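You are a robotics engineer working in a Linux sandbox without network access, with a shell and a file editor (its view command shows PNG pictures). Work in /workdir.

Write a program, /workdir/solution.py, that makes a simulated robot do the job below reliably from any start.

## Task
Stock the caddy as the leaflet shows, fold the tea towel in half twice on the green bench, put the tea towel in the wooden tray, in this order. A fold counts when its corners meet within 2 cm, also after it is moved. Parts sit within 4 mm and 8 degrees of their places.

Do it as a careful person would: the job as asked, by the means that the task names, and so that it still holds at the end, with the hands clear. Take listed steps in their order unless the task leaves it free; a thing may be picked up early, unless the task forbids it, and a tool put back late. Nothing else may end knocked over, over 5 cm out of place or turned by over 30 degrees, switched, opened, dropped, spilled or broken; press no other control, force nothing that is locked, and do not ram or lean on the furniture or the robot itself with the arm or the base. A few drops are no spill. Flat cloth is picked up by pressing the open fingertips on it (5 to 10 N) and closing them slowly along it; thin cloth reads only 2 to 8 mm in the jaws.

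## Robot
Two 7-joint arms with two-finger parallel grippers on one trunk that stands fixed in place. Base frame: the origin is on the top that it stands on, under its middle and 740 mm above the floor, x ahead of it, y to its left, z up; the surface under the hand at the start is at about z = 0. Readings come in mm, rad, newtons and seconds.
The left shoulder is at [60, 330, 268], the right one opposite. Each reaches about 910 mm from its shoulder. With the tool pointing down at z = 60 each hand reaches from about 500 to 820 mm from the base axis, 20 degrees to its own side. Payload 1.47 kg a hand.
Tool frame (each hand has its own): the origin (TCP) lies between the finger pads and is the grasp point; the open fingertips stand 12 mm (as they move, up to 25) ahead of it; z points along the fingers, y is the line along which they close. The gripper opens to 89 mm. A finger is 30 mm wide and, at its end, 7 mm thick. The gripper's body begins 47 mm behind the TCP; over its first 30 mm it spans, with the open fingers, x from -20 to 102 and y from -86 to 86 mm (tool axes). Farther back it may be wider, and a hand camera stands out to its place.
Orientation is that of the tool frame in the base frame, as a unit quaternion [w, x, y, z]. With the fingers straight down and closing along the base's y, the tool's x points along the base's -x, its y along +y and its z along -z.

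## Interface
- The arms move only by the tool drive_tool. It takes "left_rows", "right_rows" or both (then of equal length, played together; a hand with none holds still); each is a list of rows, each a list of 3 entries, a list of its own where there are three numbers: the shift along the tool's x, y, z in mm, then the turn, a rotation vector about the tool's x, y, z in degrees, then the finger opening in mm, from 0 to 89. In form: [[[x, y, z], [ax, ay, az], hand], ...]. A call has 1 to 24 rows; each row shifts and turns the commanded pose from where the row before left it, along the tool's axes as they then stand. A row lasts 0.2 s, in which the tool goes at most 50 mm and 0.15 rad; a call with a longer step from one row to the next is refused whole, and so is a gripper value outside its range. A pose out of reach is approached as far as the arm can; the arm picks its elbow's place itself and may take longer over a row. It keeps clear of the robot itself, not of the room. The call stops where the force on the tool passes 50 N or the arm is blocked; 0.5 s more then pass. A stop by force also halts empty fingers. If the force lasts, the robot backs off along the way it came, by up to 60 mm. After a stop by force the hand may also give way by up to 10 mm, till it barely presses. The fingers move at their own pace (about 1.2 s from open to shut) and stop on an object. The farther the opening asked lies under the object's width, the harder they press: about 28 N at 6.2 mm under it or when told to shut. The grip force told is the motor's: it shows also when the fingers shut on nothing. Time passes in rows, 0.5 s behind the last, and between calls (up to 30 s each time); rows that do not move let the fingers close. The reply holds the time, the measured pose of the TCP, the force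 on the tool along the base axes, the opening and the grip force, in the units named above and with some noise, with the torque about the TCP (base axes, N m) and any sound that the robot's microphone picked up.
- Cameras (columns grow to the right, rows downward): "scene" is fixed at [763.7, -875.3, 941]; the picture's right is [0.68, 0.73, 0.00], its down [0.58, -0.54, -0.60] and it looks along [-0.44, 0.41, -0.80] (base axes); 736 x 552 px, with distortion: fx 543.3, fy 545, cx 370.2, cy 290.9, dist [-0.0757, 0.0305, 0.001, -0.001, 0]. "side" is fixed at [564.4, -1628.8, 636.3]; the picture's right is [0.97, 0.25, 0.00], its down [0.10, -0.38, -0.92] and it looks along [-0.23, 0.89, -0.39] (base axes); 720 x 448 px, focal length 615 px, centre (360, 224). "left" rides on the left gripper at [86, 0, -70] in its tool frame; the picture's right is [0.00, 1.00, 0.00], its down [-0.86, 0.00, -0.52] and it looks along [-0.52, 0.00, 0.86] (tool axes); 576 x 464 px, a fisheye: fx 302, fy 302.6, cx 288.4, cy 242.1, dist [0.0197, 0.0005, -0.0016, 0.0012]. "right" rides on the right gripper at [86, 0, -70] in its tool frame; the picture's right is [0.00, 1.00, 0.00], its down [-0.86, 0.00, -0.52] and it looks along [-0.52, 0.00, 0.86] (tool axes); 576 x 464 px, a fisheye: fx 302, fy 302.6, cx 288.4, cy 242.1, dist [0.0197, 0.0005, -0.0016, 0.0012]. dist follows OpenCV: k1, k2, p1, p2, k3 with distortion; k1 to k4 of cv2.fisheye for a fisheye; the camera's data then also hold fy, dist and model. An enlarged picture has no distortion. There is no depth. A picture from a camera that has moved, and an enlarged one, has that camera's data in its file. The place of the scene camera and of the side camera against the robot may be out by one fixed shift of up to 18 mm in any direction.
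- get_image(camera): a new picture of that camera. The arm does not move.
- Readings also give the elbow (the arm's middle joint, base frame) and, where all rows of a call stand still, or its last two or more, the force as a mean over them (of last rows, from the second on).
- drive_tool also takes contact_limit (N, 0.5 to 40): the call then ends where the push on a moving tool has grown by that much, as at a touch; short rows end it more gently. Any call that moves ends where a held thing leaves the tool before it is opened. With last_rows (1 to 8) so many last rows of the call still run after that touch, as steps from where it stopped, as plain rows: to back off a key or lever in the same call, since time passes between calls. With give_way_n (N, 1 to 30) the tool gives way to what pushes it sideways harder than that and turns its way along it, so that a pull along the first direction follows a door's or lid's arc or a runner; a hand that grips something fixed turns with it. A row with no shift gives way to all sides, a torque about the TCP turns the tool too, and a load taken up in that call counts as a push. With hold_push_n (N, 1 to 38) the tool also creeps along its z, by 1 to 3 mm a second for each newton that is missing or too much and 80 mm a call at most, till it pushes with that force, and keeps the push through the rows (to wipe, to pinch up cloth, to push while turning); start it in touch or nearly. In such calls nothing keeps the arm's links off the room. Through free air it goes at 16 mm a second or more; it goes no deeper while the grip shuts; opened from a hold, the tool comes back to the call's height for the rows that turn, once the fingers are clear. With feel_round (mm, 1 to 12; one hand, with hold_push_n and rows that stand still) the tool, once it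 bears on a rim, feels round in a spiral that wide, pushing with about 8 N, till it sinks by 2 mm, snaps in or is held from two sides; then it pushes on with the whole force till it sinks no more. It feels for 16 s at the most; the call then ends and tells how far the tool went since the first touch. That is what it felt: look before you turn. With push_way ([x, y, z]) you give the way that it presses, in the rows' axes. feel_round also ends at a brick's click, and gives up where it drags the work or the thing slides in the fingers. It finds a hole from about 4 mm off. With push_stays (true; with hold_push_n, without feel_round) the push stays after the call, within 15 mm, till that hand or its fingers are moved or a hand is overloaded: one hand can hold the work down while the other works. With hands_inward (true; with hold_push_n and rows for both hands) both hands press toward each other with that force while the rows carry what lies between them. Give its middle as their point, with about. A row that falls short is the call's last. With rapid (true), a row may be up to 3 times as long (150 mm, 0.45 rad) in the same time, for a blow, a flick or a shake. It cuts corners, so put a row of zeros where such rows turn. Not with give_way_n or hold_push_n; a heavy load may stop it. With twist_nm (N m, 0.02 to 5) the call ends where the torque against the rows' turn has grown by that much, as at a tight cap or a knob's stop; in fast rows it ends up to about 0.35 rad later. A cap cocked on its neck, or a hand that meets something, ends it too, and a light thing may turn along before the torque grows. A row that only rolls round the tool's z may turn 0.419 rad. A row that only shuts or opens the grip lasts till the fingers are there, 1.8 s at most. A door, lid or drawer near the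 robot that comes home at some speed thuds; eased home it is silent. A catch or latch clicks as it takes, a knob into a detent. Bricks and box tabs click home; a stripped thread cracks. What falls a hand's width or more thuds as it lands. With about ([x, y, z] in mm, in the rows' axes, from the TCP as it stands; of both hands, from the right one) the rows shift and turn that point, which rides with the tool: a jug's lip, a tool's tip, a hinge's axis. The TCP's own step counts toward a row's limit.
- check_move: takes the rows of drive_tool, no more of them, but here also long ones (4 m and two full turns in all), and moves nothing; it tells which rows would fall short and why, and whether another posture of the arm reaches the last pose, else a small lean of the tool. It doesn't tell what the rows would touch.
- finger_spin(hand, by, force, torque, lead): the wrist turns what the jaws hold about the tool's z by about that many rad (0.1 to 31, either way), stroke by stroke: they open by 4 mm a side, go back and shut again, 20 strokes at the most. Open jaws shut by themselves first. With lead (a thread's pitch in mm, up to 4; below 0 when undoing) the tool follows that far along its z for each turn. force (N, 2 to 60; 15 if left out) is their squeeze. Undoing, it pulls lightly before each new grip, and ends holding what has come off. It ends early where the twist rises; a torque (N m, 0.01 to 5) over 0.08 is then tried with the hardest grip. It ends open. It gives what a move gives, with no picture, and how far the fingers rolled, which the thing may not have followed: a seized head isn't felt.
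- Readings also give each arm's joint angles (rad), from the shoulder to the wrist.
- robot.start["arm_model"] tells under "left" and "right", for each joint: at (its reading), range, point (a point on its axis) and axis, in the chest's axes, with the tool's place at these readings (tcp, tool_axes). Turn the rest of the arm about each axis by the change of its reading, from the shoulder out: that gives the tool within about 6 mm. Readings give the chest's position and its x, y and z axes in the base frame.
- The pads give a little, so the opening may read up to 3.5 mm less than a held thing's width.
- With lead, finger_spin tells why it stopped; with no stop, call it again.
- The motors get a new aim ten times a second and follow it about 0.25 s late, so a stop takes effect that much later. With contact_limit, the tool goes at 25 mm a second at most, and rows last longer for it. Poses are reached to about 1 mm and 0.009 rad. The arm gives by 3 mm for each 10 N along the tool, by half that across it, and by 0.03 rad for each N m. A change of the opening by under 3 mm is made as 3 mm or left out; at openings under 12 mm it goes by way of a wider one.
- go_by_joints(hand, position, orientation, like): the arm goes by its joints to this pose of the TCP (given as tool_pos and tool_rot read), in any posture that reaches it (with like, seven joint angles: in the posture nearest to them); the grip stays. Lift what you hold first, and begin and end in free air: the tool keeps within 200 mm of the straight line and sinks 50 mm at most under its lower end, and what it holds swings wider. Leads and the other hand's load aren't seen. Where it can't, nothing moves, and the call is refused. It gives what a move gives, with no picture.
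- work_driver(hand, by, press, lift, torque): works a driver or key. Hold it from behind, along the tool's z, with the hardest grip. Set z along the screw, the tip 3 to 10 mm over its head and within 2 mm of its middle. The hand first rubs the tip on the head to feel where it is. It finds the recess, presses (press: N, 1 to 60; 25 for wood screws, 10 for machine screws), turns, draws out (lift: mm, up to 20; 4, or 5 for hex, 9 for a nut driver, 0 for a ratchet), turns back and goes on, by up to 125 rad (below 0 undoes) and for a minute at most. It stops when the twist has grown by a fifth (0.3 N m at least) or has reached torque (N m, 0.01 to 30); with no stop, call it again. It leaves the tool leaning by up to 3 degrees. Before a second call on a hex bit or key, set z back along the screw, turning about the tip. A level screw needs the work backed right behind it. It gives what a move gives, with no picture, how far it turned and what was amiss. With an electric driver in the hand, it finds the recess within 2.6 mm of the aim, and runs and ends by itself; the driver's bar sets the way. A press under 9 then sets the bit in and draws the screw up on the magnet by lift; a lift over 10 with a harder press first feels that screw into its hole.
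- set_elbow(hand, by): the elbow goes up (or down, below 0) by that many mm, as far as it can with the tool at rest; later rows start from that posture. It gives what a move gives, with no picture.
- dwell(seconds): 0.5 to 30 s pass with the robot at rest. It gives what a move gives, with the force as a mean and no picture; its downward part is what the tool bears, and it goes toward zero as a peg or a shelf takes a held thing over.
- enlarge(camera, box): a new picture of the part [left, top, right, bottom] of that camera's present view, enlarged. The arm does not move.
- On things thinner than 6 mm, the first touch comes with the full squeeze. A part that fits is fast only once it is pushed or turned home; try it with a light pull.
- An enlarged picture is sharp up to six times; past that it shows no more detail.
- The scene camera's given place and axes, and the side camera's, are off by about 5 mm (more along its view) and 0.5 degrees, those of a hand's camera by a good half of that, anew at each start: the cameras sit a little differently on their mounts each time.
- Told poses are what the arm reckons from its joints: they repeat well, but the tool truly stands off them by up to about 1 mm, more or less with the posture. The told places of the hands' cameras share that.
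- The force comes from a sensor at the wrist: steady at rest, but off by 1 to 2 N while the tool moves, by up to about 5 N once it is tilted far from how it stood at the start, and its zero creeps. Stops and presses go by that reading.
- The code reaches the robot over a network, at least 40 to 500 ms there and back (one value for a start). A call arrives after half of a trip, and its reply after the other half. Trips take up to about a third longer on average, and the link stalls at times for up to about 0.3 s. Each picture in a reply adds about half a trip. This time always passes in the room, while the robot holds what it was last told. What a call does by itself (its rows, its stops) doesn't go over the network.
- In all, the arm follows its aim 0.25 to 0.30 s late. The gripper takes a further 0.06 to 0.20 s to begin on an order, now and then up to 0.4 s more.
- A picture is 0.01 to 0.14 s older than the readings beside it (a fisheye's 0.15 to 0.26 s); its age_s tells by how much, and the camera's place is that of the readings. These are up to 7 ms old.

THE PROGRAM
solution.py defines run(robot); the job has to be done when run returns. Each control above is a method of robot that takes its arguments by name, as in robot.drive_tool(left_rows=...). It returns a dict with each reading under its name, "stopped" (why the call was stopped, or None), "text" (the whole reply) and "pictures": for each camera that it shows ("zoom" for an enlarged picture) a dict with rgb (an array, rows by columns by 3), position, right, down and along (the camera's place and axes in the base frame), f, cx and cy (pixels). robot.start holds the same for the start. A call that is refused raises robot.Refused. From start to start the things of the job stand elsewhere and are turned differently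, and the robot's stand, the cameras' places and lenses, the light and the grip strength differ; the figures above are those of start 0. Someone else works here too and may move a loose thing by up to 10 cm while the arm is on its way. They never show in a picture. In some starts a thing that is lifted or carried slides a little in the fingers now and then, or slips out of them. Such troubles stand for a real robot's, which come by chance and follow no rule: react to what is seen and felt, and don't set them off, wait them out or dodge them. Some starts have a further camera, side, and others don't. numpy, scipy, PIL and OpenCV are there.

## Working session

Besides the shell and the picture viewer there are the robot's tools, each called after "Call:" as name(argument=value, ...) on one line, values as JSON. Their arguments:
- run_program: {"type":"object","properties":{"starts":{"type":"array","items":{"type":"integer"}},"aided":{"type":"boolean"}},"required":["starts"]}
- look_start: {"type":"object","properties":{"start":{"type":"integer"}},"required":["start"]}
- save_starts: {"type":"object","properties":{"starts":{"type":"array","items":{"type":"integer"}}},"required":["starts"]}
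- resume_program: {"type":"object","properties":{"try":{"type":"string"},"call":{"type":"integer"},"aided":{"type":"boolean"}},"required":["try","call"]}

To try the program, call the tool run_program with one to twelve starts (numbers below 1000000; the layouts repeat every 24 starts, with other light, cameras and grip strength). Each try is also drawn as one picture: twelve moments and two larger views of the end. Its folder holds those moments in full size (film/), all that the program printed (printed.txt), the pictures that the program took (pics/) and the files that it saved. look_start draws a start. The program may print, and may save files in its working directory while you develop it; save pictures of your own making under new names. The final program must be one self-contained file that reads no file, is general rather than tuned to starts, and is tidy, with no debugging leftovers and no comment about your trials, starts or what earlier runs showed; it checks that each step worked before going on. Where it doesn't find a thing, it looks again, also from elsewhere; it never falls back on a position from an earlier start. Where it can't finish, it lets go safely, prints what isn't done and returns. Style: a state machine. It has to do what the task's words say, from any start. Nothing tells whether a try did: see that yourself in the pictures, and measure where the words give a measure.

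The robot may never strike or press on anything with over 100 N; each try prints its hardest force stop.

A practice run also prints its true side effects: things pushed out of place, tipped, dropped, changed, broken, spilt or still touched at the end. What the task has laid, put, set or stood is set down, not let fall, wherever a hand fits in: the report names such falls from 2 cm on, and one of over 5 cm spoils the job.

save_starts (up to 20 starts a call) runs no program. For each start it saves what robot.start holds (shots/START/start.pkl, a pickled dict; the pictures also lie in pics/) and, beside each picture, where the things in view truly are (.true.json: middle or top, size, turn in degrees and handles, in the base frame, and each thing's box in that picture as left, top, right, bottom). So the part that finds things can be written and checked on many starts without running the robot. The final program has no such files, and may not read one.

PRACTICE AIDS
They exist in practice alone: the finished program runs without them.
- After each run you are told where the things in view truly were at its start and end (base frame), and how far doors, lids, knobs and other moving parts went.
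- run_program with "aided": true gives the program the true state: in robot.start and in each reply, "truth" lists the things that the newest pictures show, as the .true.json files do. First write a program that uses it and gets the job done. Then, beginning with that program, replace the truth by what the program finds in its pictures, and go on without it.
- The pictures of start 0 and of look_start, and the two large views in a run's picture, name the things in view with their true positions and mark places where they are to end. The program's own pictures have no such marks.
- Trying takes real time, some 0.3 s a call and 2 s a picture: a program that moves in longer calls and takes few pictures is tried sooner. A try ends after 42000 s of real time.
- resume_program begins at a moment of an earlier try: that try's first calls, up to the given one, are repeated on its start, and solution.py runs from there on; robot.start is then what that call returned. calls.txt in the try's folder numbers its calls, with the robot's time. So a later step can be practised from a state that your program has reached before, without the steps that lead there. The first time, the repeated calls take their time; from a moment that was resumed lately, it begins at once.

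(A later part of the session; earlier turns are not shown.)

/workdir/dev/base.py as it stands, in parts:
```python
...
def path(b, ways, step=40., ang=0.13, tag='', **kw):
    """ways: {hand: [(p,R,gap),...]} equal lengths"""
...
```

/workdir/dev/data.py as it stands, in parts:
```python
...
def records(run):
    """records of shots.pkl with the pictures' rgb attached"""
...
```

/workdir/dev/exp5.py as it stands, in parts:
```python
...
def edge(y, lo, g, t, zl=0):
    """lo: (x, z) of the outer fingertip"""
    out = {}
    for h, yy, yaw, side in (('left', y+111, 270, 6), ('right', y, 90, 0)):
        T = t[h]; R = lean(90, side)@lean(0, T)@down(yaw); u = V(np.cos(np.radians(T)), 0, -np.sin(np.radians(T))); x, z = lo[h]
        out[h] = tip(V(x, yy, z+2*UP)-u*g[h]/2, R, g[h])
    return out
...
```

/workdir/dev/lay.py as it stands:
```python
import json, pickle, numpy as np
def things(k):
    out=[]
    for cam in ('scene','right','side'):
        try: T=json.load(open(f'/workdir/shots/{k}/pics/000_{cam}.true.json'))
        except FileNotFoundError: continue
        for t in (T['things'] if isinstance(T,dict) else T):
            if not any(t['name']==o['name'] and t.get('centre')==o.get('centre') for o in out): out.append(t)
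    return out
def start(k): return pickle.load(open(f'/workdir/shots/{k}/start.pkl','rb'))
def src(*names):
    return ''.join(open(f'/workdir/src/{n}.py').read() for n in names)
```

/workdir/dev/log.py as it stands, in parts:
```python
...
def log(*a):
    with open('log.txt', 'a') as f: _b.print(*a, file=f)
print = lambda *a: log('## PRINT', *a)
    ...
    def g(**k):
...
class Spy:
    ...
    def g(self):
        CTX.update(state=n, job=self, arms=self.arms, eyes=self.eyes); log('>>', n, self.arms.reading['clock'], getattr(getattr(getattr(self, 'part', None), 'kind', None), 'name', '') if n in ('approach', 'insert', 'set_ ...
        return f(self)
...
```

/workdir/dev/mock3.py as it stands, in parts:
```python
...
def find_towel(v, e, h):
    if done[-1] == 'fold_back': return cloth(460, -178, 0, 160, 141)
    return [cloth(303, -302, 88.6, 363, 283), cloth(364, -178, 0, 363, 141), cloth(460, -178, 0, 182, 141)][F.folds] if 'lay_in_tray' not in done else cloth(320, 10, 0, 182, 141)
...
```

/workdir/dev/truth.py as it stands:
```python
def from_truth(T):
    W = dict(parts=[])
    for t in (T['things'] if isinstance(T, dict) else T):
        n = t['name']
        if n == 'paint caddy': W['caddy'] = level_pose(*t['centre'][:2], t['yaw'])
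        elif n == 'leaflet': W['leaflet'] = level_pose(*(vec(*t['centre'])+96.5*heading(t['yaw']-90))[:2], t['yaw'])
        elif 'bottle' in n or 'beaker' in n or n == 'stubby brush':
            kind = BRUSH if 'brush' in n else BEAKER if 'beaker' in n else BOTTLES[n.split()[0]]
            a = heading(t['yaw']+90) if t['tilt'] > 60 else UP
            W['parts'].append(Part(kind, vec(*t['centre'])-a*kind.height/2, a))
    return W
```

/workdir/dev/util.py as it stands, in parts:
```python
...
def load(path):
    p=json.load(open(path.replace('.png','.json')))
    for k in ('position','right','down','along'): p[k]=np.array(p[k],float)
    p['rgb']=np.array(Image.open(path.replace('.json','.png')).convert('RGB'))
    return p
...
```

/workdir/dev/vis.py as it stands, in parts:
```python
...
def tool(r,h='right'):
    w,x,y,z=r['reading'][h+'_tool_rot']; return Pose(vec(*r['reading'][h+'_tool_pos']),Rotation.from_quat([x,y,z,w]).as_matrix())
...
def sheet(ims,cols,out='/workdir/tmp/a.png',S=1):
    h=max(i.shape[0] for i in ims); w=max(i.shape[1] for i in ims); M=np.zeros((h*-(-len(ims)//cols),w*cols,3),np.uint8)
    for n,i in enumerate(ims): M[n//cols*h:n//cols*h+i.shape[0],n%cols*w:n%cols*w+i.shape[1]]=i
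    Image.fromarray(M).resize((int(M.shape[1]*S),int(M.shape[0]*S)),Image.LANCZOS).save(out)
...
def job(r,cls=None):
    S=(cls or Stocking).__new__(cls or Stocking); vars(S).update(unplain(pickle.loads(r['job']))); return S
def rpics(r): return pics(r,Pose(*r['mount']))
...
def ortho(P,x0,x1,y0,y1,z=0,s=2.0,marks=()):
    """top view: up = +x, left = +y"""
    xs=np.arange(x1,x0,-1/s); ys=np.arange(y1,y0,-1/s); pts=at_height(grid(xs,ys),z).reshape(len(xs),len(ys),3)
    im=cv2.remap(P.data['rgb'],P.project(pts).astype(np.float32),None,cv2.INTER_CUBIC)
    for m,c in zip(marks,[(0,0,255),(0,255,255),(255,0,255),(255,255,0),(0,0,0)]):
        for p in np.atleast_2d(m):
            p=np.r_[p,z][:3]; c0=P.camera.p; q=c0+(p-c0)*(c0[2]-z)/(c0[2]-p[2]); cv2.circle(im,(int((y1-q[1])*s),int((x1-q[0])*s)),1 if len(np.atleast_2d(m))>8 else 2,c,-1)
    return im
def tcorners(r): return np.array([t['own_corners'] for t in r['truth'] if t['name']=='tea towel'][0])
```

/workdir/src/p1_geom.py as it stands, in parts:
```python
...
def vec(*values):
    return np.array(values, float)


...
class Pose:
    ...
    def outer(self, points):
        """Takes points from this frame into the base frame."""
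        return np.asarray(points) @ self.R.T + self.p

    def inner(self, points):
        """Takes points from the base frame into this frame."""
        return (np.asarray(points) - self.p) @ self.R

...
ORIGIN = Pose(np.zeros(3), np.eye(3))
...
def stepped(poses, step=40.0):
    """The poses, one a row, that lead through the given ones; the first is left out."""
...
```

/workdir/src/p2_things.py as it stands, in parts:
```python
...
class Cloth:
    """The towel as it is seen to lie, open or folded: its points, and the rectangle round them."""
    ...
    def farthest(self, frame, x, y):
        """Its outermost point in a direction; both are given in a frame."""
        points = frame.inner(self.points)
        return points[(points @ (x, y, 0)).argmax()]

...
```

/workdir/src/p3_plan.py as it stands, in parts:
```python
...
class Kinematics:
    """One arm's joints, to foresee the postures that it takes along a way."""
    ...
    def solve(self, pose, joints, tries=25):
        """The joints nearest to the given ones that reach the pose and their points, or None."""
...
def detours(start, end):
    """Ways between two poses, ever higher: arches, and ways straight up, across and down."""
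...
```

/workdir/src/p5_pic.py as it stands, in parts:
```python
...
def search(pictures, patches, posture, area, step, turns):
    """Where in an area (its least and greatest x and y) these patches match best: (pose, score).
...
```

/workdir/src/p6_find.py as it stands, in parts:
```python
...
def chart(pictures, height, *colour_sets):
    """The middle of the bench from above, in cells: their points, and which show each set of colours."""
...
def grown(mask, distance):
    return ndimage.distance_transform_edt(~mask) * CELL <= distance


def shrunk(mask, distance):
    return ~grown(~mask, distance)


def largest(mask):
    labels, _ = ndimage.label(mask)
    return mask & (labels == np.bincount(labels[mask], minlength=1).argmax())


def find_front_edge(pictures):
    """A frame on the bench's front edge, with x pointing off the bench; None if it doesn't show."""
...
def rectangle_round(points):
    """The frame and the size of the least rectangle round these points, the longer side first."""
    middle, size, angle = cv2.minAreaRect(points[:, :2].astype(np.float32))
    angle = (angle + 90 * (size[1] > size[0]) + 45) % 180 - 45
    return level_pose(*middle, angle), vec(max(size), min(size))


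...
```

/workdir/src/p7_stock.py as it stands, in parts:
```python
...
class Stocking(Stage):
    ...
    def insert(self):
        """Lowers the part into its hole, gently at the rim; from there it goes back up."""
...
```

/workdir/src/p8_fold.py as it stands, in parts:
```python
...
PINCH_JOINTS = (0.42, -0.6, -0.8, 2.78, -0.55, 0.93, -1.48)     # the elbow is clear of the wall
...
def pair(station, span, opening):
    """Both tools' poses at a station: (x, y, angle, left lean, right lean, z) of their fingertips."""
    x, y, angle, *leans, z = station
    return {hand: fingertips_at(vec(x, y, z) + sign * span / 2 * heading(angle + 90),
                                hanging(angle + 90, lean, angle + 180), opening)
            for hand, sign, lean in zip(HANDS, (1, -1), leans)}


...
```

```bash
cd /workdir && python3 - <<'E'
import re,ast,glob,json
for k in range(12):
    L=open(f'runs/022_start{k}/log.txt').read().split('\n')
    d=[l for l in L if 'TOWEL drape' in l][-1]; c=ast.literal_eval(re.search(r'\[\[.*?\]\]',d).group())
    ft=[l for l in L if 'find_towel' in l][0]
    print(k,'dyA',c[0][1]-c[1][1],'dyB',c[3][1]-c[2][1],'dxA',c[0][0]-c[1][0],'dxB',c[3][0]-c[2][0],'B',c[2][:2],'zA',c[0][2], [l.split()[7:10] for l in L if 0][:0], [re.search(r'g(\S+)\(',l).group(1) for l in L if ' r n10 ' in l and 'g8' not in l and 'g7' not in l and 'g5' not in l])
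import numpy as np
for k in range(0,28,2):
    f=glob.glob(f'shots/{k}/pics/*scene.json')[0]; j=json.load(open(f)); print(k,np.round(j['position']).tolist(),end='; ')
E
grep -A6 '>> look_over' runs/022_start0/log.txt | grep -E 'find_towel|look_over' | sed -n 5,22p | cut -c1-150
```

```text
0 dyA -6 dyB -5 dxA 2 dxB 1 B [189, -241] zA -18 [] ['2.8']
1 dyA -5 dyB -5 dxA 2 dxB 2 B [183, -237] zA -7 [] ['2.7', '4.8']
2 dyA -4 dyB -4 dxA 3 dxB -1 B [191, -238] zA -14 [] ['2.5', '10.8']
3 dyA -8 dyB -8 dxA 2 dxB 0 B [190, -238] zA -19 [] ['2.8']
4 dyA -6 dyB -7 dxA 3 dxB 0 B [192, -237] zA -20 [] ['3.6']
5 dyA -6 dyB -4 dxA 2 dxB 0 B [191, -239] zA -19 [] ['2.9']
6 dyA -5 dyB -8 dxA 4 dxB 1 B [189, -238] zA -14 [] ['2.9', '11.5']
7 dyA -6 dyB -6 dxA 3 dxB 0 B [191, -237] zA -19 [] ['2.8']
8 dyA -7 dyB -4 dxA 2 dxB -2 B [192, -239] zA -19 [] ['2.4', '11.2']
9 dyA -8 dyB -6 dxA 2 dxB -1 B [190, -239] zA -19 [] ['2.9']
10 dyA -1 dyB -6 dxA 3 dxB 1 B [188, -238] zA -15 [] ['2.9', '3.9']
11 dyA -4 dyB -5 dxA 6 dxB -1 B [185, -238] zA -5 [] ['2.7']
0 [764.0, -875.0, 941.0]; 2 [743.0, -1269.0, 1031.0]; 4 [642.0, -1022.0, 833.0]; 6 [610.0, -1163.0, 708.0]; 8 [520.0, -1371.0, 1015.0]; 10 [401.0, -1140.0, 755.0]; 12 [749.0, -1235.0, 1082.0]; 14 [841.0, -1036.0, 652.0]; 16 [459.0, -1164.0, 786.0]; 18 [952.0, -1480.0, 1268.0]; 20 [544.0, -1154.0, 730.0]; 22 [639.0, -986.0, 926.0]; 24 [747.0, -1078.0, 770.0]; 26 [645.0, -973.0, 850.0]; >> look_over 82.0 
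      find_towel (array([ 357.63, -175.15,    0.  ]), 0.6) [372. 146.] [[544, -218], [189, -248]]
>> look_over 115.7 
      find_towel (array([ 446.15, -158.33,    0.  ]), 3.8) [189. 176.] [[545, -230], [361, -239]]
>> look_over 138.2 
      find_towel (array([ 445.73, -158.4 ,    0.  ]), 3.8) [190. 176.] [[545, -229], [360, -237]]
>> look_over 160.2 
      find_towel (array([ 447.19, -159.02,    0.  ]), 4.2) [187. 177.] [[546, -228], [361, -238]]
>> look_over 182.5 
      find_towel (array([ 447.01, -158.41,    0.  ]), 4.0) [187. 176.] [[545, -229], [360, -238]]
>> look_over 203.5 
      find_towel (array([ 445.68, -158.29,    0.  ]), 3.6) [190. 176.] [[545, -230], [362, -240]]
>> look_over 225.5 
      find_towel (array([ 446.22, -158.35,    0.  ]), 3.8) [188. 176.] [[545, -229], [361, -239]]
```

```bash
cd /workdir && cat > tmp/v30.py <<'E'
import sys; sys.path.insert(0,'/workdir/dev')
from vis import *
ims=[]
for run,pick in (('022_start0',5),('022_start7',5),('022_start3',-1),('022_start4',-1),('022_start11',-1),('022_start5',-1)):
    R=[r for r in records('/workdir/runs/'+run) if r['tag']=='look_over']; r=R[pick if pick<0 else 2]; P=rpics(r)[0]
    c=tcorners(r); m=c.mean(0)
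    ims.append(ortho(P,m[0]-40,m[0]+210,m[1]-40,m[1]+210,z=5,s=1.6,marks=list(c)))
sheet(ims,3)
E
cat dev/data.py | head -30; python3 tmp/v30.py
```

```text
import pickle, glob, os, json, numpy as np
from PIL import Image
def records(run):
    """records of shots.pkl with the pictures' rgb attached"""
    R = pickle.load(open(run+'/shots.pkl','rb'))
    files = [f for f in sorted(glob.glob(run+'/pics/*.png')) if not os.path.basename(f).startswith('000') and ('right' in os.path.basename(f) or 'zoom' in f)]
    i = 0
    for r in R:
        for p in r['pics']:
            j = json.load(open(files[i].replace('.png','.json'))); assert np.allclose(j['position'], p['position']) and abs(j['f']-p['f']) < .1, files[i]
            p['file'] = files[i]; i += 1
    return R
def rgb(p):
    if 'rgb' not in p: p['rgb'] = np.array(Image.open(p['file']).convert('RGB'))
    return p
RUNS = {int(r.split('start')[1]): r for r in glob.glob('/workdir/runs/018_*')}
```

View /workdir/tmp/a.png

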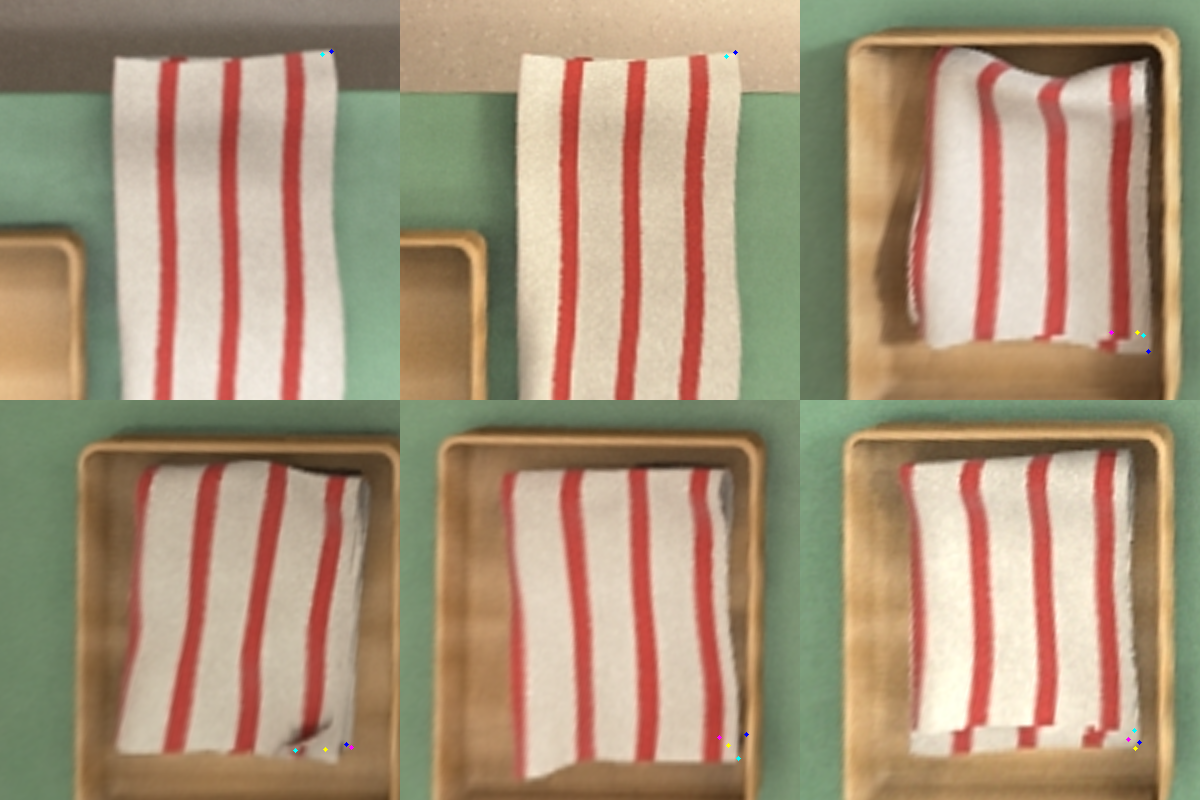

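```bash
cd /workdir && cat > tmp/v30.py <<'E'
import sys; sys.path.insert(0,'/workdir/dev')
from vis import *
ims=[]
for run in ('022_start0','022_start7'):
    R=[r for r in records('/workdir/runs/'+run) if r['tag']=='look_over']
    R=[r for r in R if np.ptp(tcorners(r)[:,0])<50]
    for r in R[:2]:
        P=rpics(r)[0]; c=tcorners(r); m=c.mean(0); J=job(r,Folding); t=find_towel([P],J.edge,6); print(P.camera.p,t.size)
        ims.append(ortho(P,m[0]-40,m[0]+210,m[1]-40,m[1]+210,z=6,s=1.2,marks=[t.points[::29]]))
sheet(ims,4)
E
python3 tmp/v30.py
```

```text
[ 525.98 -170.23  401.51] [188.68 175.87]
[ 486.48 -420.93  401.61] [187.57 183.86]
[ 527.81 -169.64  407.76] [186.28 173.48]
[ 487.31 -419.64  408.46] [179.16 178.73]
```

View /workdir/tmp/a.png

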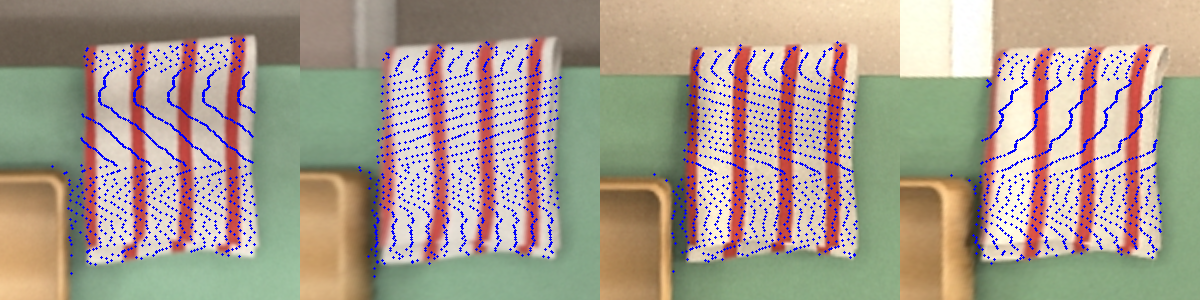

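```bash
cd /workdir && cat dev/mock3.py; cat tmp/v24.py; cat src/p1_geom.py | sed -n '/def hanging/,$p'; python3 - <<'E'
import pickle
R=pickle.load(open('/workdir/runs/022_start5/shots.pkl','rb'))
print([t for t in R[-1]['truth'] if t['name']=='tea towel'])
E
```

```text
"""kinematic mock of Folding with nominal vision: python3 dev/mock3.py start [v]"""
import sys, os, json, glob; sys.path.insert(0,'/workdir/dev')
from lay import *
os.chdir('/workdir/tmp')
exec(''.join(open(f).read() for f in sorted(glob.glob('/workdir/src/p[0-9]*.py'))))
np.set_printoptions(suppress=True,precision=2,linewidth=200)
class Mock:
    class Refused(Exception): pass
    def __init__(s, k):
        s.start = start(k); s.st = dict(s.start); s.t = 0; s.n = 0
        s.K = {h: Kinematics(s.start, h) for h in HANDS}; s.q = {h: vec(*s.start[h+'_joint angles']) for h in HANDS}
        s.P = {h: s.K[h].forward(s.q[h])[0] for h in HANDS}
    def reply(s):
        for h in HANDS:
            s.st[h+'_tool_pos'] = s.P[h].p.round(1).tolist(); s.st[h+'_tool_rot'] = np.roll(Rotation.from_matrix(s.P[h].R).as_quat(),1).round(4).tolist(); s.st[h+'_joint angles'] = s.q[h].round(3).tolist()
        s.st['stopped'] = None; s.st['clock'] = round(s.t,1); return dict(s.st)
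    def go_by_joints(s, hand, position, orientation, like=None):
        s.P[hand] = Pose(vec(*position), Rotation.from_quat(np.roll(orientation,-1)).as_matrix()); s.q[hand] = s.K[hand].solve(s.P[hand], vec(*like), 100)[0]; print('   joints', s.q[hand]); return s.reply()
    def drive_tool(s, left_rows=None, right_rows=None, **kw):
        s.n += 1
        for h, rows in (('left', left_rows), ('right', right_rows)):
            if not rows: continue
            sl, ex, ey, bad, jump = 9, 999, -999, 0, 0
            for d, a, g in rows:
                assert length(d) <= 50 and length(np.radians(a)) <= .15, (d, a)
                s.P[h] = Pose(s.P[h].outer(d), s.P[h].R@rotation(np.radians(a))); s.st[h+'_finger_gap'] = g or 2.5
                r = s.K[h].solve(s.P[h], s.q[h], 60)
                if r is None: bad += 1
                else:
                    jump = max(jump, np.abs(r[0]-s.q[h]).max()); s.q[h] = r[0]; k = np.minimum(r[0]-s.K[h].range[:,0], s.K[h].range[:,1]-r[0])
                    if k.min() < sl: sl, j = k.min(), k.argmin()
                    ex = min(ex, r[1][2:4,0].min()); ey = max(ey, r[1][2:6,1].max())
            if VERB or bad or sl < .1 or ex < -90 or ey > 400: print('  ', s.n, h, len(rows), s.P[h].p.round(), s.q[h].round(2), 'slack %.2f(j%d) ex %d ey %d jump %.2f' % (sl, j+1, ex, ey, jump), 'BAD %d' % bad if bad else '')
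        s.t += .2*len(left_rows or right_rows)+.7
        return s.reply()
VERB = len(sys.argv) > 2
robot = Mock(int(sys.argv[1])); arms = Arms(robot)
class E:
    def look(s): return None
S = Stocking(arms, E(), Kinematics(robot.start, HAND))
arms.move("left", LEFT_HALF_TURNED, LEFT_AT_REST)
for p in TURNED_LOOKOUTS+[HOME]: assert S.travel(p)
S.go_home()
F = Folding(S); done = []
find_front_edge = lambda v: level_pose(520, 0, 0)
find_tray = lambda *a: level_pose(320, 10, 0)
def cloth(x, y, a, l, w):
    p = level_pose(x, y, a).outer(at_height(grid(np.arange(-l/2, l/2), np.arange(-w/2, w/2)), 0)); return Cloth(p, *rectangle_round(p))
def find_towel(v, e, h):
    if done[-1] == 'fold_back': return cloth(460, -178, 0, 160, 141)
    return [cloth(303, -302, 88.6, 363, 283), cloth(364, -178, 0, 363, 141), cloth(460, -178, 0, 182, 141)][F.folds] if 'lay_in_tray' not in done else cloth(320, 10, 0, 182, 141)
st = F.begin
while st:
    print(st.__name__, round(robot.t)); done.append(st.__name__); st = st()
exec(open('/workdir/dev/vis.py').read())
ims=[]
for run in sorted(glob.glob(sys.argv[1])):
  R=records(run); print(run); last=None; e=None
  for i,r in enumerate(R):
    if r['tag'] not in ('look_over','fold_back','lay_in_tray','pinch','pull_out','lift_out'): continue
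    V=rpics(r)[:1]; t=time.time(); tc=tcorners(r)
    if r['tag']=='look_over': e=find_front_edge(V)
    print(' ',i,r['tag'],end=' ')
    if r['tag'] in ('look_over','lay_in_tray'):
        tr=find_tray(V,e); print('edge',e.p[0].round(1),'tray',tr and (tr.p[:2],round(angle_of(tr.R[:,0]),1)),end=' ')
    if r['tag']!='lay_in_tray':
        tw=find_towel(V,e,3)
        print(tw.pose.p[:2],round(angle_of(tw.pose.R[:,0]),1),tw.size.round(),[tw.farthest(ORIGIN,*d)[:2].astype(int).tolist() for d in ((1,-.5),(.3,-1),(-1,-1),(1,0))],end=' ')
        if tw.size[1]>250 and r['tag']=='look_over': print(tw.middle_at(-135),tw.middle_at(135),end='')
        print('\n        true',tc.astype(int).tolist(),end=' ')
    print('%.1fs'%(time.time()-t))
def hanging(camera_side, lean=0.0, toward=0.0):
    """Tool axes, fingers down, with the camera on one side and the wrist leaning to a heading."""
    side = heading(camera_side)
    upright = np.column_stack([side, np.cross(-UP, side), -UP])
    return rotation(np.radians(lean) * np.cross(UP, heading(toward))) @ upright


def fingertip(opening):
    """How far the fingertips stand ahead of the TCP; they swing on links as they close."""
    return float(np.sqrt(55.0 ** 2 - (opening / 2 - 8.2) ** 2) - 30)


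@dataclass(frozen=True)
class Pose:
    p: np.ndarray
    R: np.ndarray

    def outer(self, points):
        """Takes points from this frame into the base frame."""
        return np.asarray(points) @ self.R.T + self.p

    def inner(self, points):
        """Takes points from the base frame into this frame."""
        return (np.asarray(points) - self.p) @ self.R

    def moved(self, shift):
        return Pose(self.p + shift, self.R)

    def raised(self, height):
        return self.moved(height * UP)

    def backed(self, distance):
        return self.moved(-distance * self.R[:, 2])


ORIGIN = Pose(np.zeros(3), np.eye(3))


def level_pose(x, y, angle):
    return Pose(vec(x, y, 0), rotation(np.radians(angle) * UP))


def fingertips_at(point, axes, opening):
    """The tool pose that has the middle between the fingertips at this point."""
    return Pose(np.asarray(point, float), axes).backed(fingertip(opening))


def split_axes(axes):
    """Tool axes as a lean (rotation vector) and the camera's side before leaning."""
    lean = swing(-UP, axes[:, 2])
    return lean, angle_of(rotation(-lean) @ axes[:, 0])


def blend(start, end, shares, long_way=False):
    """Poses between two poses: lean and roll change evenly, the roll by the short or long way."""
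    (lean0, side0), (lean1, side1) = split_axes(start.R), split_axes(end.R)
    roll = wrapped(side1 - side0)
    if long_way:
        roll -= 360 * np.sign(roll)
    return [Pose(start.p + s * (end.p - start.p), rotation(lean0 + s * (lean1 - lean0)) @ hanging(side0 + s * roll))
            for s in shares]


def rows_needed(start, end, step, turn=0.12):
    """How many rows the way between two poses takes, at a step (mm) and a turn (rad) a row."""
    (lean0, side0), (lean1, side1) = split_axes(start.R), split_axes(end.R)
    angle = np.hypot(length(lean1 - lean0), np.radians(wrapped(side1 - side0)))
    return max(1, int(np.ceil(max(length(end.p - start.p) / step, angle / turn))))


def stepped(poses, step=40.0):
    """The poses, one a row, that lead through the given ones; the first is left out."""
    rows = []
    for start, end in zip(poses, poses[1:]):
        count = rows_needed(start, end, step)
        rows += blend(start, end, np.arange(1, count + 1) / count)
    return rows


[{'name': 'tea towel', 'centre': [326.0, 6.0, 9.0], 'corners': [[229.0, 80.0, 6.0], [233.0, -61.0, 8.0], [418.0, -59.0, 6.0], [411.0, 77.0, 20.0]], 'top_z': 23.0, 'own_corners': [[237.0, -64.0, 9.0], [246.0, -61.0, 11.0], [237.0, -56.0, 6.0], [233.0, -61.0, 8.0]], 'lies_open': 0.28}]
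```

```bash
cd /workdir && cat > tmp/v31.py <<'E'
import sys; sys.path.insert(0,'/workdir/dev')
from vis import *
for k in (0,1,2,8,3):
    R=[r for r in records(f'/workdir/runs/022_start{k}') if r['tag']=='look_over']; r=R[0]
    K=Kinematics(start(k),'right'); q=vec(*r['reading']['right_joint angles']); here=tool(r)
    for dx,z in ((35,110),(60,130),(80,150)):
        goal=pair(vec(302+dx,-304,-1,0,0,z),0.745*363,50)['right']
        j=q; ex=999; out=[]
        for p in stepped(next(detours(here,goal))):
            j,pts=K.solve(p,j); ex=min(ex,pts[2:4,0].min())
        s=K.solve(goal,vec(*PINCH_JOINTS),100)
        print(k,dx,z,q,j,'ex %d'%ex, s[0], 'ex %d'%s[1][2:4,0].min())
E
python3 tmp/v31.py; grep -A8 '>> pinch' runs/022_start3/log.txt | grep -E 'drive|go_by' | cut -c1-260 | head -5
```

```text
0 35 110 [-0.42 -0.52  0.43  2.18  0.21  1.44 -0.07] [-0.25 -0.47 -0.13  2.78 -0.08  0.83 -1.87] ex -92 [ 0.4  -0.64 -0.8   2.75 -0.56  0.95 -1.5 ] ex -102
0 60 130 [-0.42 -0.52  0.43  2.18  0.21  1.44 -0.07] [-0.25 -0.42 -0.1   2.68 -0.05  0.88 -1.86] ex -82 [ 0.46 -0.58 -0.8   2.65 -0.49  0.98 -1.5 ] ex -84
0 80 150 [-0.42 -0.52  0.43  2.18  0.21  1.44 -0.07] [-0.26 -0.38 -0.07  2.59 -0.03  0.94 -1.85] ex -76 [ 0.51 -0.54 -0.79  2.57 -0.45  1.02 -1.51] ex -71
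1 35 110 [-0.41 -0.52  0.42  2.18  0.21  1.44 -0.06] [-0.23 -0.48 -0.15  2.78 -0.09  0.83 -1.86] ex -93 [ 0.39 -0.65 -0.79  2.75 -0.56  0.95 -1.5 ] ex -102
1 60 130 [-0.41 -0.52  0.42  2.18  0.21  1.44 -0.06] [-0.23 -0.42 -0.11  2.68 -0.06  0.88 -1.85] ex -83 [ 0.46 -0.59 -0.8   2.65 -0.49  0.98 -1.5 ] ex -84
1 80 150 [-0.41 -0.52  0.42  2.18  0.21  1.44 -0.06] [-0.24 -0.38 -0.09  2.59 -0.04  0.94 -1.85] ex -77 [ 0.51 -0.54 -0.79  2.57 -0.45  1.02 -1.51] ex -72
2 35 110 [-0.41 -0.5   0.43  2.17  0.2   1.44 -0.05] [-0.24 -0.47 -0.14  2.78 -0.09  0.83 -1.86] ex -90 [ 0.4  -0.65 -0.79  2.75 -0.56  0.95 -1.5 ] ex -102
2 60 130 [-0.41 -0.5   0.43  2.17  0.2   1.44 -0.05] [-0.25 -0.42 -0.1   2.68 -0.05  0.88 -1.86] ex -80 [ 0.46 -0.58 -0.8   2.65 -0.49  0.98 -1.5 ] ex -84
2 80 150 [-0.41 -0.5   0.43  2.17  0.2   1.44 -0.05] [-0.25 -0.38 -0.08  2.59 -0.04  0.94 -1.85] ex -74 [ 0.51 -0.54 -0.79  2.57 -0.45  1.02 -1.51] ex -72
8 35 110 [-0.37 -0.51  0.4   2.19  0.19  1.44 -0.04] [-0.21 -0.48 -0.18  2.78 -0.11  0.83 -1.85] ex -93 [ 0.4  -0.65 -0.79  2.75 -0.56  0.95 -1.49] ex -102
8 60 130 [-0.37 -0.51  0.4   2.19  0.19  1.44 -0.04] [-0.21 -0.42 -0.14  2.68 -0.08  0.88 -1.84] ex -83 [ 0.46 -0.59 -0.8   2.65 -0.49  0.98 -1.5 ] ex -84
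8 80 150 [-0.37 -0.51  0.4   2.19  0.19  1.44 -0.04] [-0.21 -0.38 -0.11  2.59 -0.05  0.94 -1.84] ex -77 [ 0.51 -0.54 -0.79  2.57 -0.45  1.02 -1.51] ex -72
3 35 110 [-0.56 -0.56  0.54  2.18  0.27  1.45 -0.12] [-0.36 -0.47 -0.02  2.78 -0.01  0.83 -1.92] ex -88 [ 0.4  -0.64 -0.8   2.75 -0.56  0.95 -1.5 ] ex -102
3 60 130 [-0.56 -0.56  0.54  2.18  0.27  1.45 -0.12] [-0.37 -0.42  0.02  2.68  0.01  0.88 -1.91] ex -79 [ 0.46 -0.58 -0.8   2.65 -0.49  0.98 -1.5 ] ex -84
3 80 150 [-0.56 -0.56  0.54  2.18  0.27  1.45 -0.12] [-0.38 -0.38  0.05  2.59  0.02  0.94 -1.9 ] ex -74 [ 0.51 -0.54 -0.79  2.57 -0.45  1.02 -1.51] ex -71
   drive 34.6 r n15 [334.1, -442.3, 130.7] F[0.6, 0.1, -0.2] g50.0(0.0) q[-0.3, -0.5, -0.0, 2.8, -0.0, 0.8, -1.9]  
   go_by 36.4 r n0 [334.1, -442.3, 130.8] F[0.5, -0.1, -0.2] g50.0(0.1) q[0.4, -0.6, -0.8, 2.7, -0.6, 1.0, -1.5]  
   drive 40.5 l n17 [339.9, -169.7, 130.9] F[0.2, 0.1, -0.3] g50.0(0.0) q[1.1, 0.4, -0.1, 1.7, 0.0, 1.0, 2.6]  
   drive 42.7 l n4 [304.0, -171.4, 32.8] F[0.4, 0.1, -0.1] g50.0(0.1) q[1.2, 0.6, -0.1, 1.9, 0.0, 0.7, 2.6] r n4 [298.9, -441.4, 32.3] F[0.3, 0.1, -0.2] g50.0(0.0) q[0.4, -0.4, -1.0, 2.9, -0.7, 0.5, -1.5]  
   drive 43.8 l n2 [305.8, -171.6, 24.6] F[0.2, 0.6, 2.3] g50.0(0.3) q[1.2, 0.6, -0.1, 1.9, 0.0, 0.7, 2.6] r n2 [299.1, -442.0, 24.2] F[-0.4, -0.4, 2.6] g50.0(0.6) q[0.4, -0.3, -1.1, 2.9, -0.7, 0.4, -1.5]  
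```

```bash
cd /workdir && cat > tmp/v30.py <<'E'
import sys; sys.path.insert(0,'/workdir/dev')
from vis import *
ims=[]
for k in range(12):
    R=[r for r in records(f'/workdir/runs/022_start{k}') if r['tag']=='pull_out']; r=R[0]; P=rpics(r)[0]; J=job(r,Folding)
    e=find_front_edge([P]); t=find_towel([P],J.edge,2)
    print(k,P.camera.p,J.edge.outer(vec(0,-170,0))[0].round(1),e and e.outer(vec(0,-170,0))[0].round(1),J.edge.inner(t.farthest(ORIGIN,1,-.5))[0].round(1),tcorners(r)[:,0],tcorners(r)[0,2])
    if k in(0,1,7): ims.append(P.data['rgb'])
sheet(ims,3,S=.6)
E
python3 tmp/v30.py; grep -n "^MIDDLE\|^CELL\|^GOOD_FIT" src/*.py
```

```text
0 [ 593.73 -261.65  139.9 ] 519.3 None 31.3 [546. 544. 189. 190.] -18.0
1 [ 591.77 -255.67  140.49] 520.6 None 30.1 [546. 544. 183. 185.] -7.0
2 [ 593.96 -255.09  139.9 ] 520.1 436.7 28.7 [547. 544. 191. 190.] -14.0
3 [ 588.37 -280.09  138.21] 519.0 None 29.8 [546. 544. 190. 190.] -19.0
4 [ 594.62 -288.93  142.23] 520.0 None 30.7 [547. 544. 192. 192.] -20.0
5 [ 595.53 -289.07  142.04] 520.7 181.2 29.3 [545. 543. 191. 191.] -19.0
6 [ 591.51 -256.51  139.75] 519.9 435.6 28.8 [548. 544. 189. 190.] -14.0
7 [ 595.42 -265.1   144.74] 519.4 None 30.6 [546. 543. 191. 191.] -19.0
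8 [ 591.41 -263.48  139.28] 520.8 None 29.2 [545. 543. 192. 190.] -19.0
9 [ 590.98 -282.05  141.03] 518.7 None 28.2 [545. 543. 190. 189.] -19.0
10 [ 590.16 -285.97  141.16] 518.8 None 30.1 [546. 543. 188. 189.] -15.0
11 [ 588.58 -290.21  142.83] 515.7 None 27.8 [546. 540. 185. 184.] -5.0
src/p6_find.py:3:GOOD_FIT = 0.35                                 # on a scale from 0 to 1
src/p6_find.py:5:MIDDLE = ((0, -700), (660, 300))
src/p6_find.py:6:CELL = 1.0
```

View /workdir/tmp/a.png

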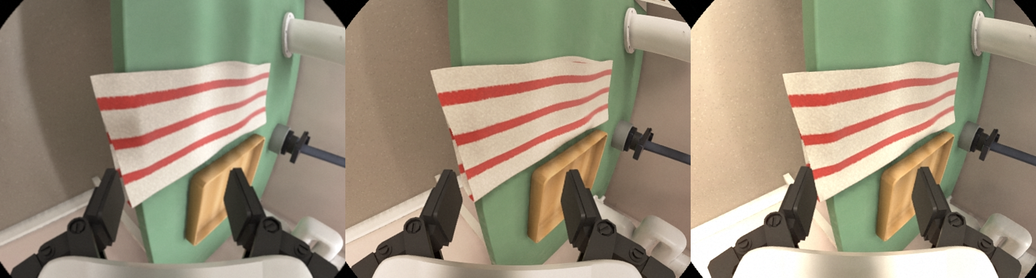

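```bash
cd /workdir && cat > tmp/v32.py <<'E'
import sys; sys.path.insert(0,'/workdir/dev')
import pickle, numpy as np
for k in range(12):
    R=pickle.load(open(f'/workdir/runs/022_start{k}/shots.pkl','rb')); R=[r for r in R if r['tag']=='look_over']; seen=set(); s=''
    for r in R:
        t=[t for t in r['truth'] if t['name']=='tea towel'][0]; key=round(t['lies_open']*4)
        if key in seen or (key==4 and k>0): continue
        seen.add(key); c=np.array(t['corners'])[:,:2].astype(int).tolist(); s+=' %s %s |'%(t['lies_open'],sorted(c,key=lambda p:(p[0]>400,p[1])))
    print(k,s)
E
python3 tmp/v32.py
```

```text
0  1.0 [[157, -482], [166, -119], [440, -485], [449, -121]] | 0.52 [[190, -246], [184, -105], [546, -243], [541, -106]] | 0.27 [[359, -239], [360, -101], [545, -241], [536, -100]] |
1  0.53 [[185, -242], [179, -101], [546, -241], [536, -103]] | 0.28 [[371, -245], [361, -103], [546, -241], [541, -101]] |
2  0.53 [[190, -242], [184, -101], [547, -240], [541, -100]] | 0.26 [[376, -242], [370, -101], [551, -239], [543, -99]] |
3  0.51 [[190, -246], [184, -105], [546, -243], [542, -108]] | 0.27 [[369, -255], [371, -112], [549, -249], [539, -108]] |
4  0.52 [[192, -244], [189, -104], [547, -247], [547, -112]] | 0.26 [[359, -256], [367, -113], [543, -260], [543, -121]] |
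5  0.51 [[191, -243], [186, -101], [545, -244], [543, -108]] | 0.25 [[364, -253], [368, -115], [543, -256], [542, -117]] |
6  0.51 [[190, -246], [184, -105], [548, -243], [541, -107]] | 0.26 [[374, -248], [373, -103], [549, -239], [538, -99]] |
7  0.51 [[191, -243], [186, -103], [546, -245], [545, -108]] | 0.26 [[367, -237], [369, -99], [547, -241], [543, -101]] |
8  0.51 [[190, -243], [186, -102], [545, -245], [544, -109]] | 0.27 [[364, -242], [363, -100], [546, -240], [539, -100]] |
9  0.51 [[189, -245], [185, -105], [545, -246], [543, -112]] | 0.26 [[362, -254], [370, -116], [544, -258], [541, -117]] |
10  0.52 [[189, -244], [185, -104], [546, -243], [540, -103]] | 0.27 [[359, -251], [362, -118], [547, -254], [536, -114]] |
11  0.52 [[184, -243], [179, -102], [546, -246], [537, -109]] | 0.27 [[358, -255], [360, -123], [546, -255], [534, -116]] |
```

```bash
cd /workdir && cp -r src bak/src_022 && cat > tmp/v33.py <<'E'
import sys; sys.path.insert(0,'/workdir/dev')
from vis import *
def ft(pictures, edge, height, cols):
    points, red, pale = chart(pictures, height, ("red",), cols)
    stripes = grown(shrunk(red, 1), 1)
    striped, on_bench = largest(shrunk(grown(stripes, 30), 30)), edge.inner(points)[..., 0] < -5
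    cloth = points[largest(ndimage.binary_fill_holes(striped | pale & grown(striped, 28) & on_bench))]
    return Cloth(cloth, *rectangle_round(cloth))
for k in range(12):
    R=[r for r in records(f'/workdir/runs/022_start{k}') if r['tag']=='look_over']; seen=set(); s=''
    for r in R:
        t=[t for t in r['truth'] if t['name']=='tea towel'][0]; key=(round(t['lies_open']*4),t['centre'][1]>-100)
        if key in seen: continue
        seen.add(key); P=rpics(r)[:1]; e=find_front_edge(P)
        a,b=[ft(P,e,2 if key[0]==4 else 4 if key[0]==2 else 6,c) for c in (("white","red","black"),("white","red"))]
        s+=' %d,%d/%d,%d f%.2f|'%(*a.size,*b.size,len(b.points)/b.size.prod())
    print(k,s)
E
python3 tmp/v33.py
```

```text
0  376,293/376,293 f0.93| 372,146/371,145 f0.90| 188,175/186,149 f0.91|
1  376,292/376,292 f0.93| 373,145/373,145 f0.91| 183,147/183,146 f0.93| 194,151/194,151 f0.93|
2  376,292/376,292 f0.93| 370,144/369,144 f0.91| 177,146/176,145 f0.92|
3  375,292/375,291 f0.93| 370,147/370,144 f0.91| 179,168/179,143 f0.91| 189,152/189,151 f0.87|
4  376,293/376,293 f0.93| 369,145/369,145 f0.90| 184,148/184,147 f0.92| 190,148/188,148 f0.93|
5  376,292/376,292 f0.93| 367,144/367,143 f0.91| 180,144/180,142 f0.92| 189,148/189,147 f0.92|
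6  377,292/376,291 f0.93| 371,144/371,144 f0.91| 175,169/175,149 f0.90|Traceback (most recent call last):
  File "/workdir/tmp/v33.py", line 15, in <module>
    a,b=[ft(P,e,2 if key[0]==4 else 4 if key[0]==2 else 6,c) for c in (("white","red","black"),("white","red"))]
         ~~^^^^^^^^^^^^^^^^^^^^^^^^^^^^^^^^^^^^^^^^^^^^^^^^^
  File "/workdir/tmp/v33.py", line 6, in ft
    striped, on_bench = largest(shrunk(grown(stripes, 30), 30)), edge.inner(points)[..., 0] < -5
                                                                 ^^^^^^^^^^
AttributeError: 'NoneType' object has no attribute 'inner'
```

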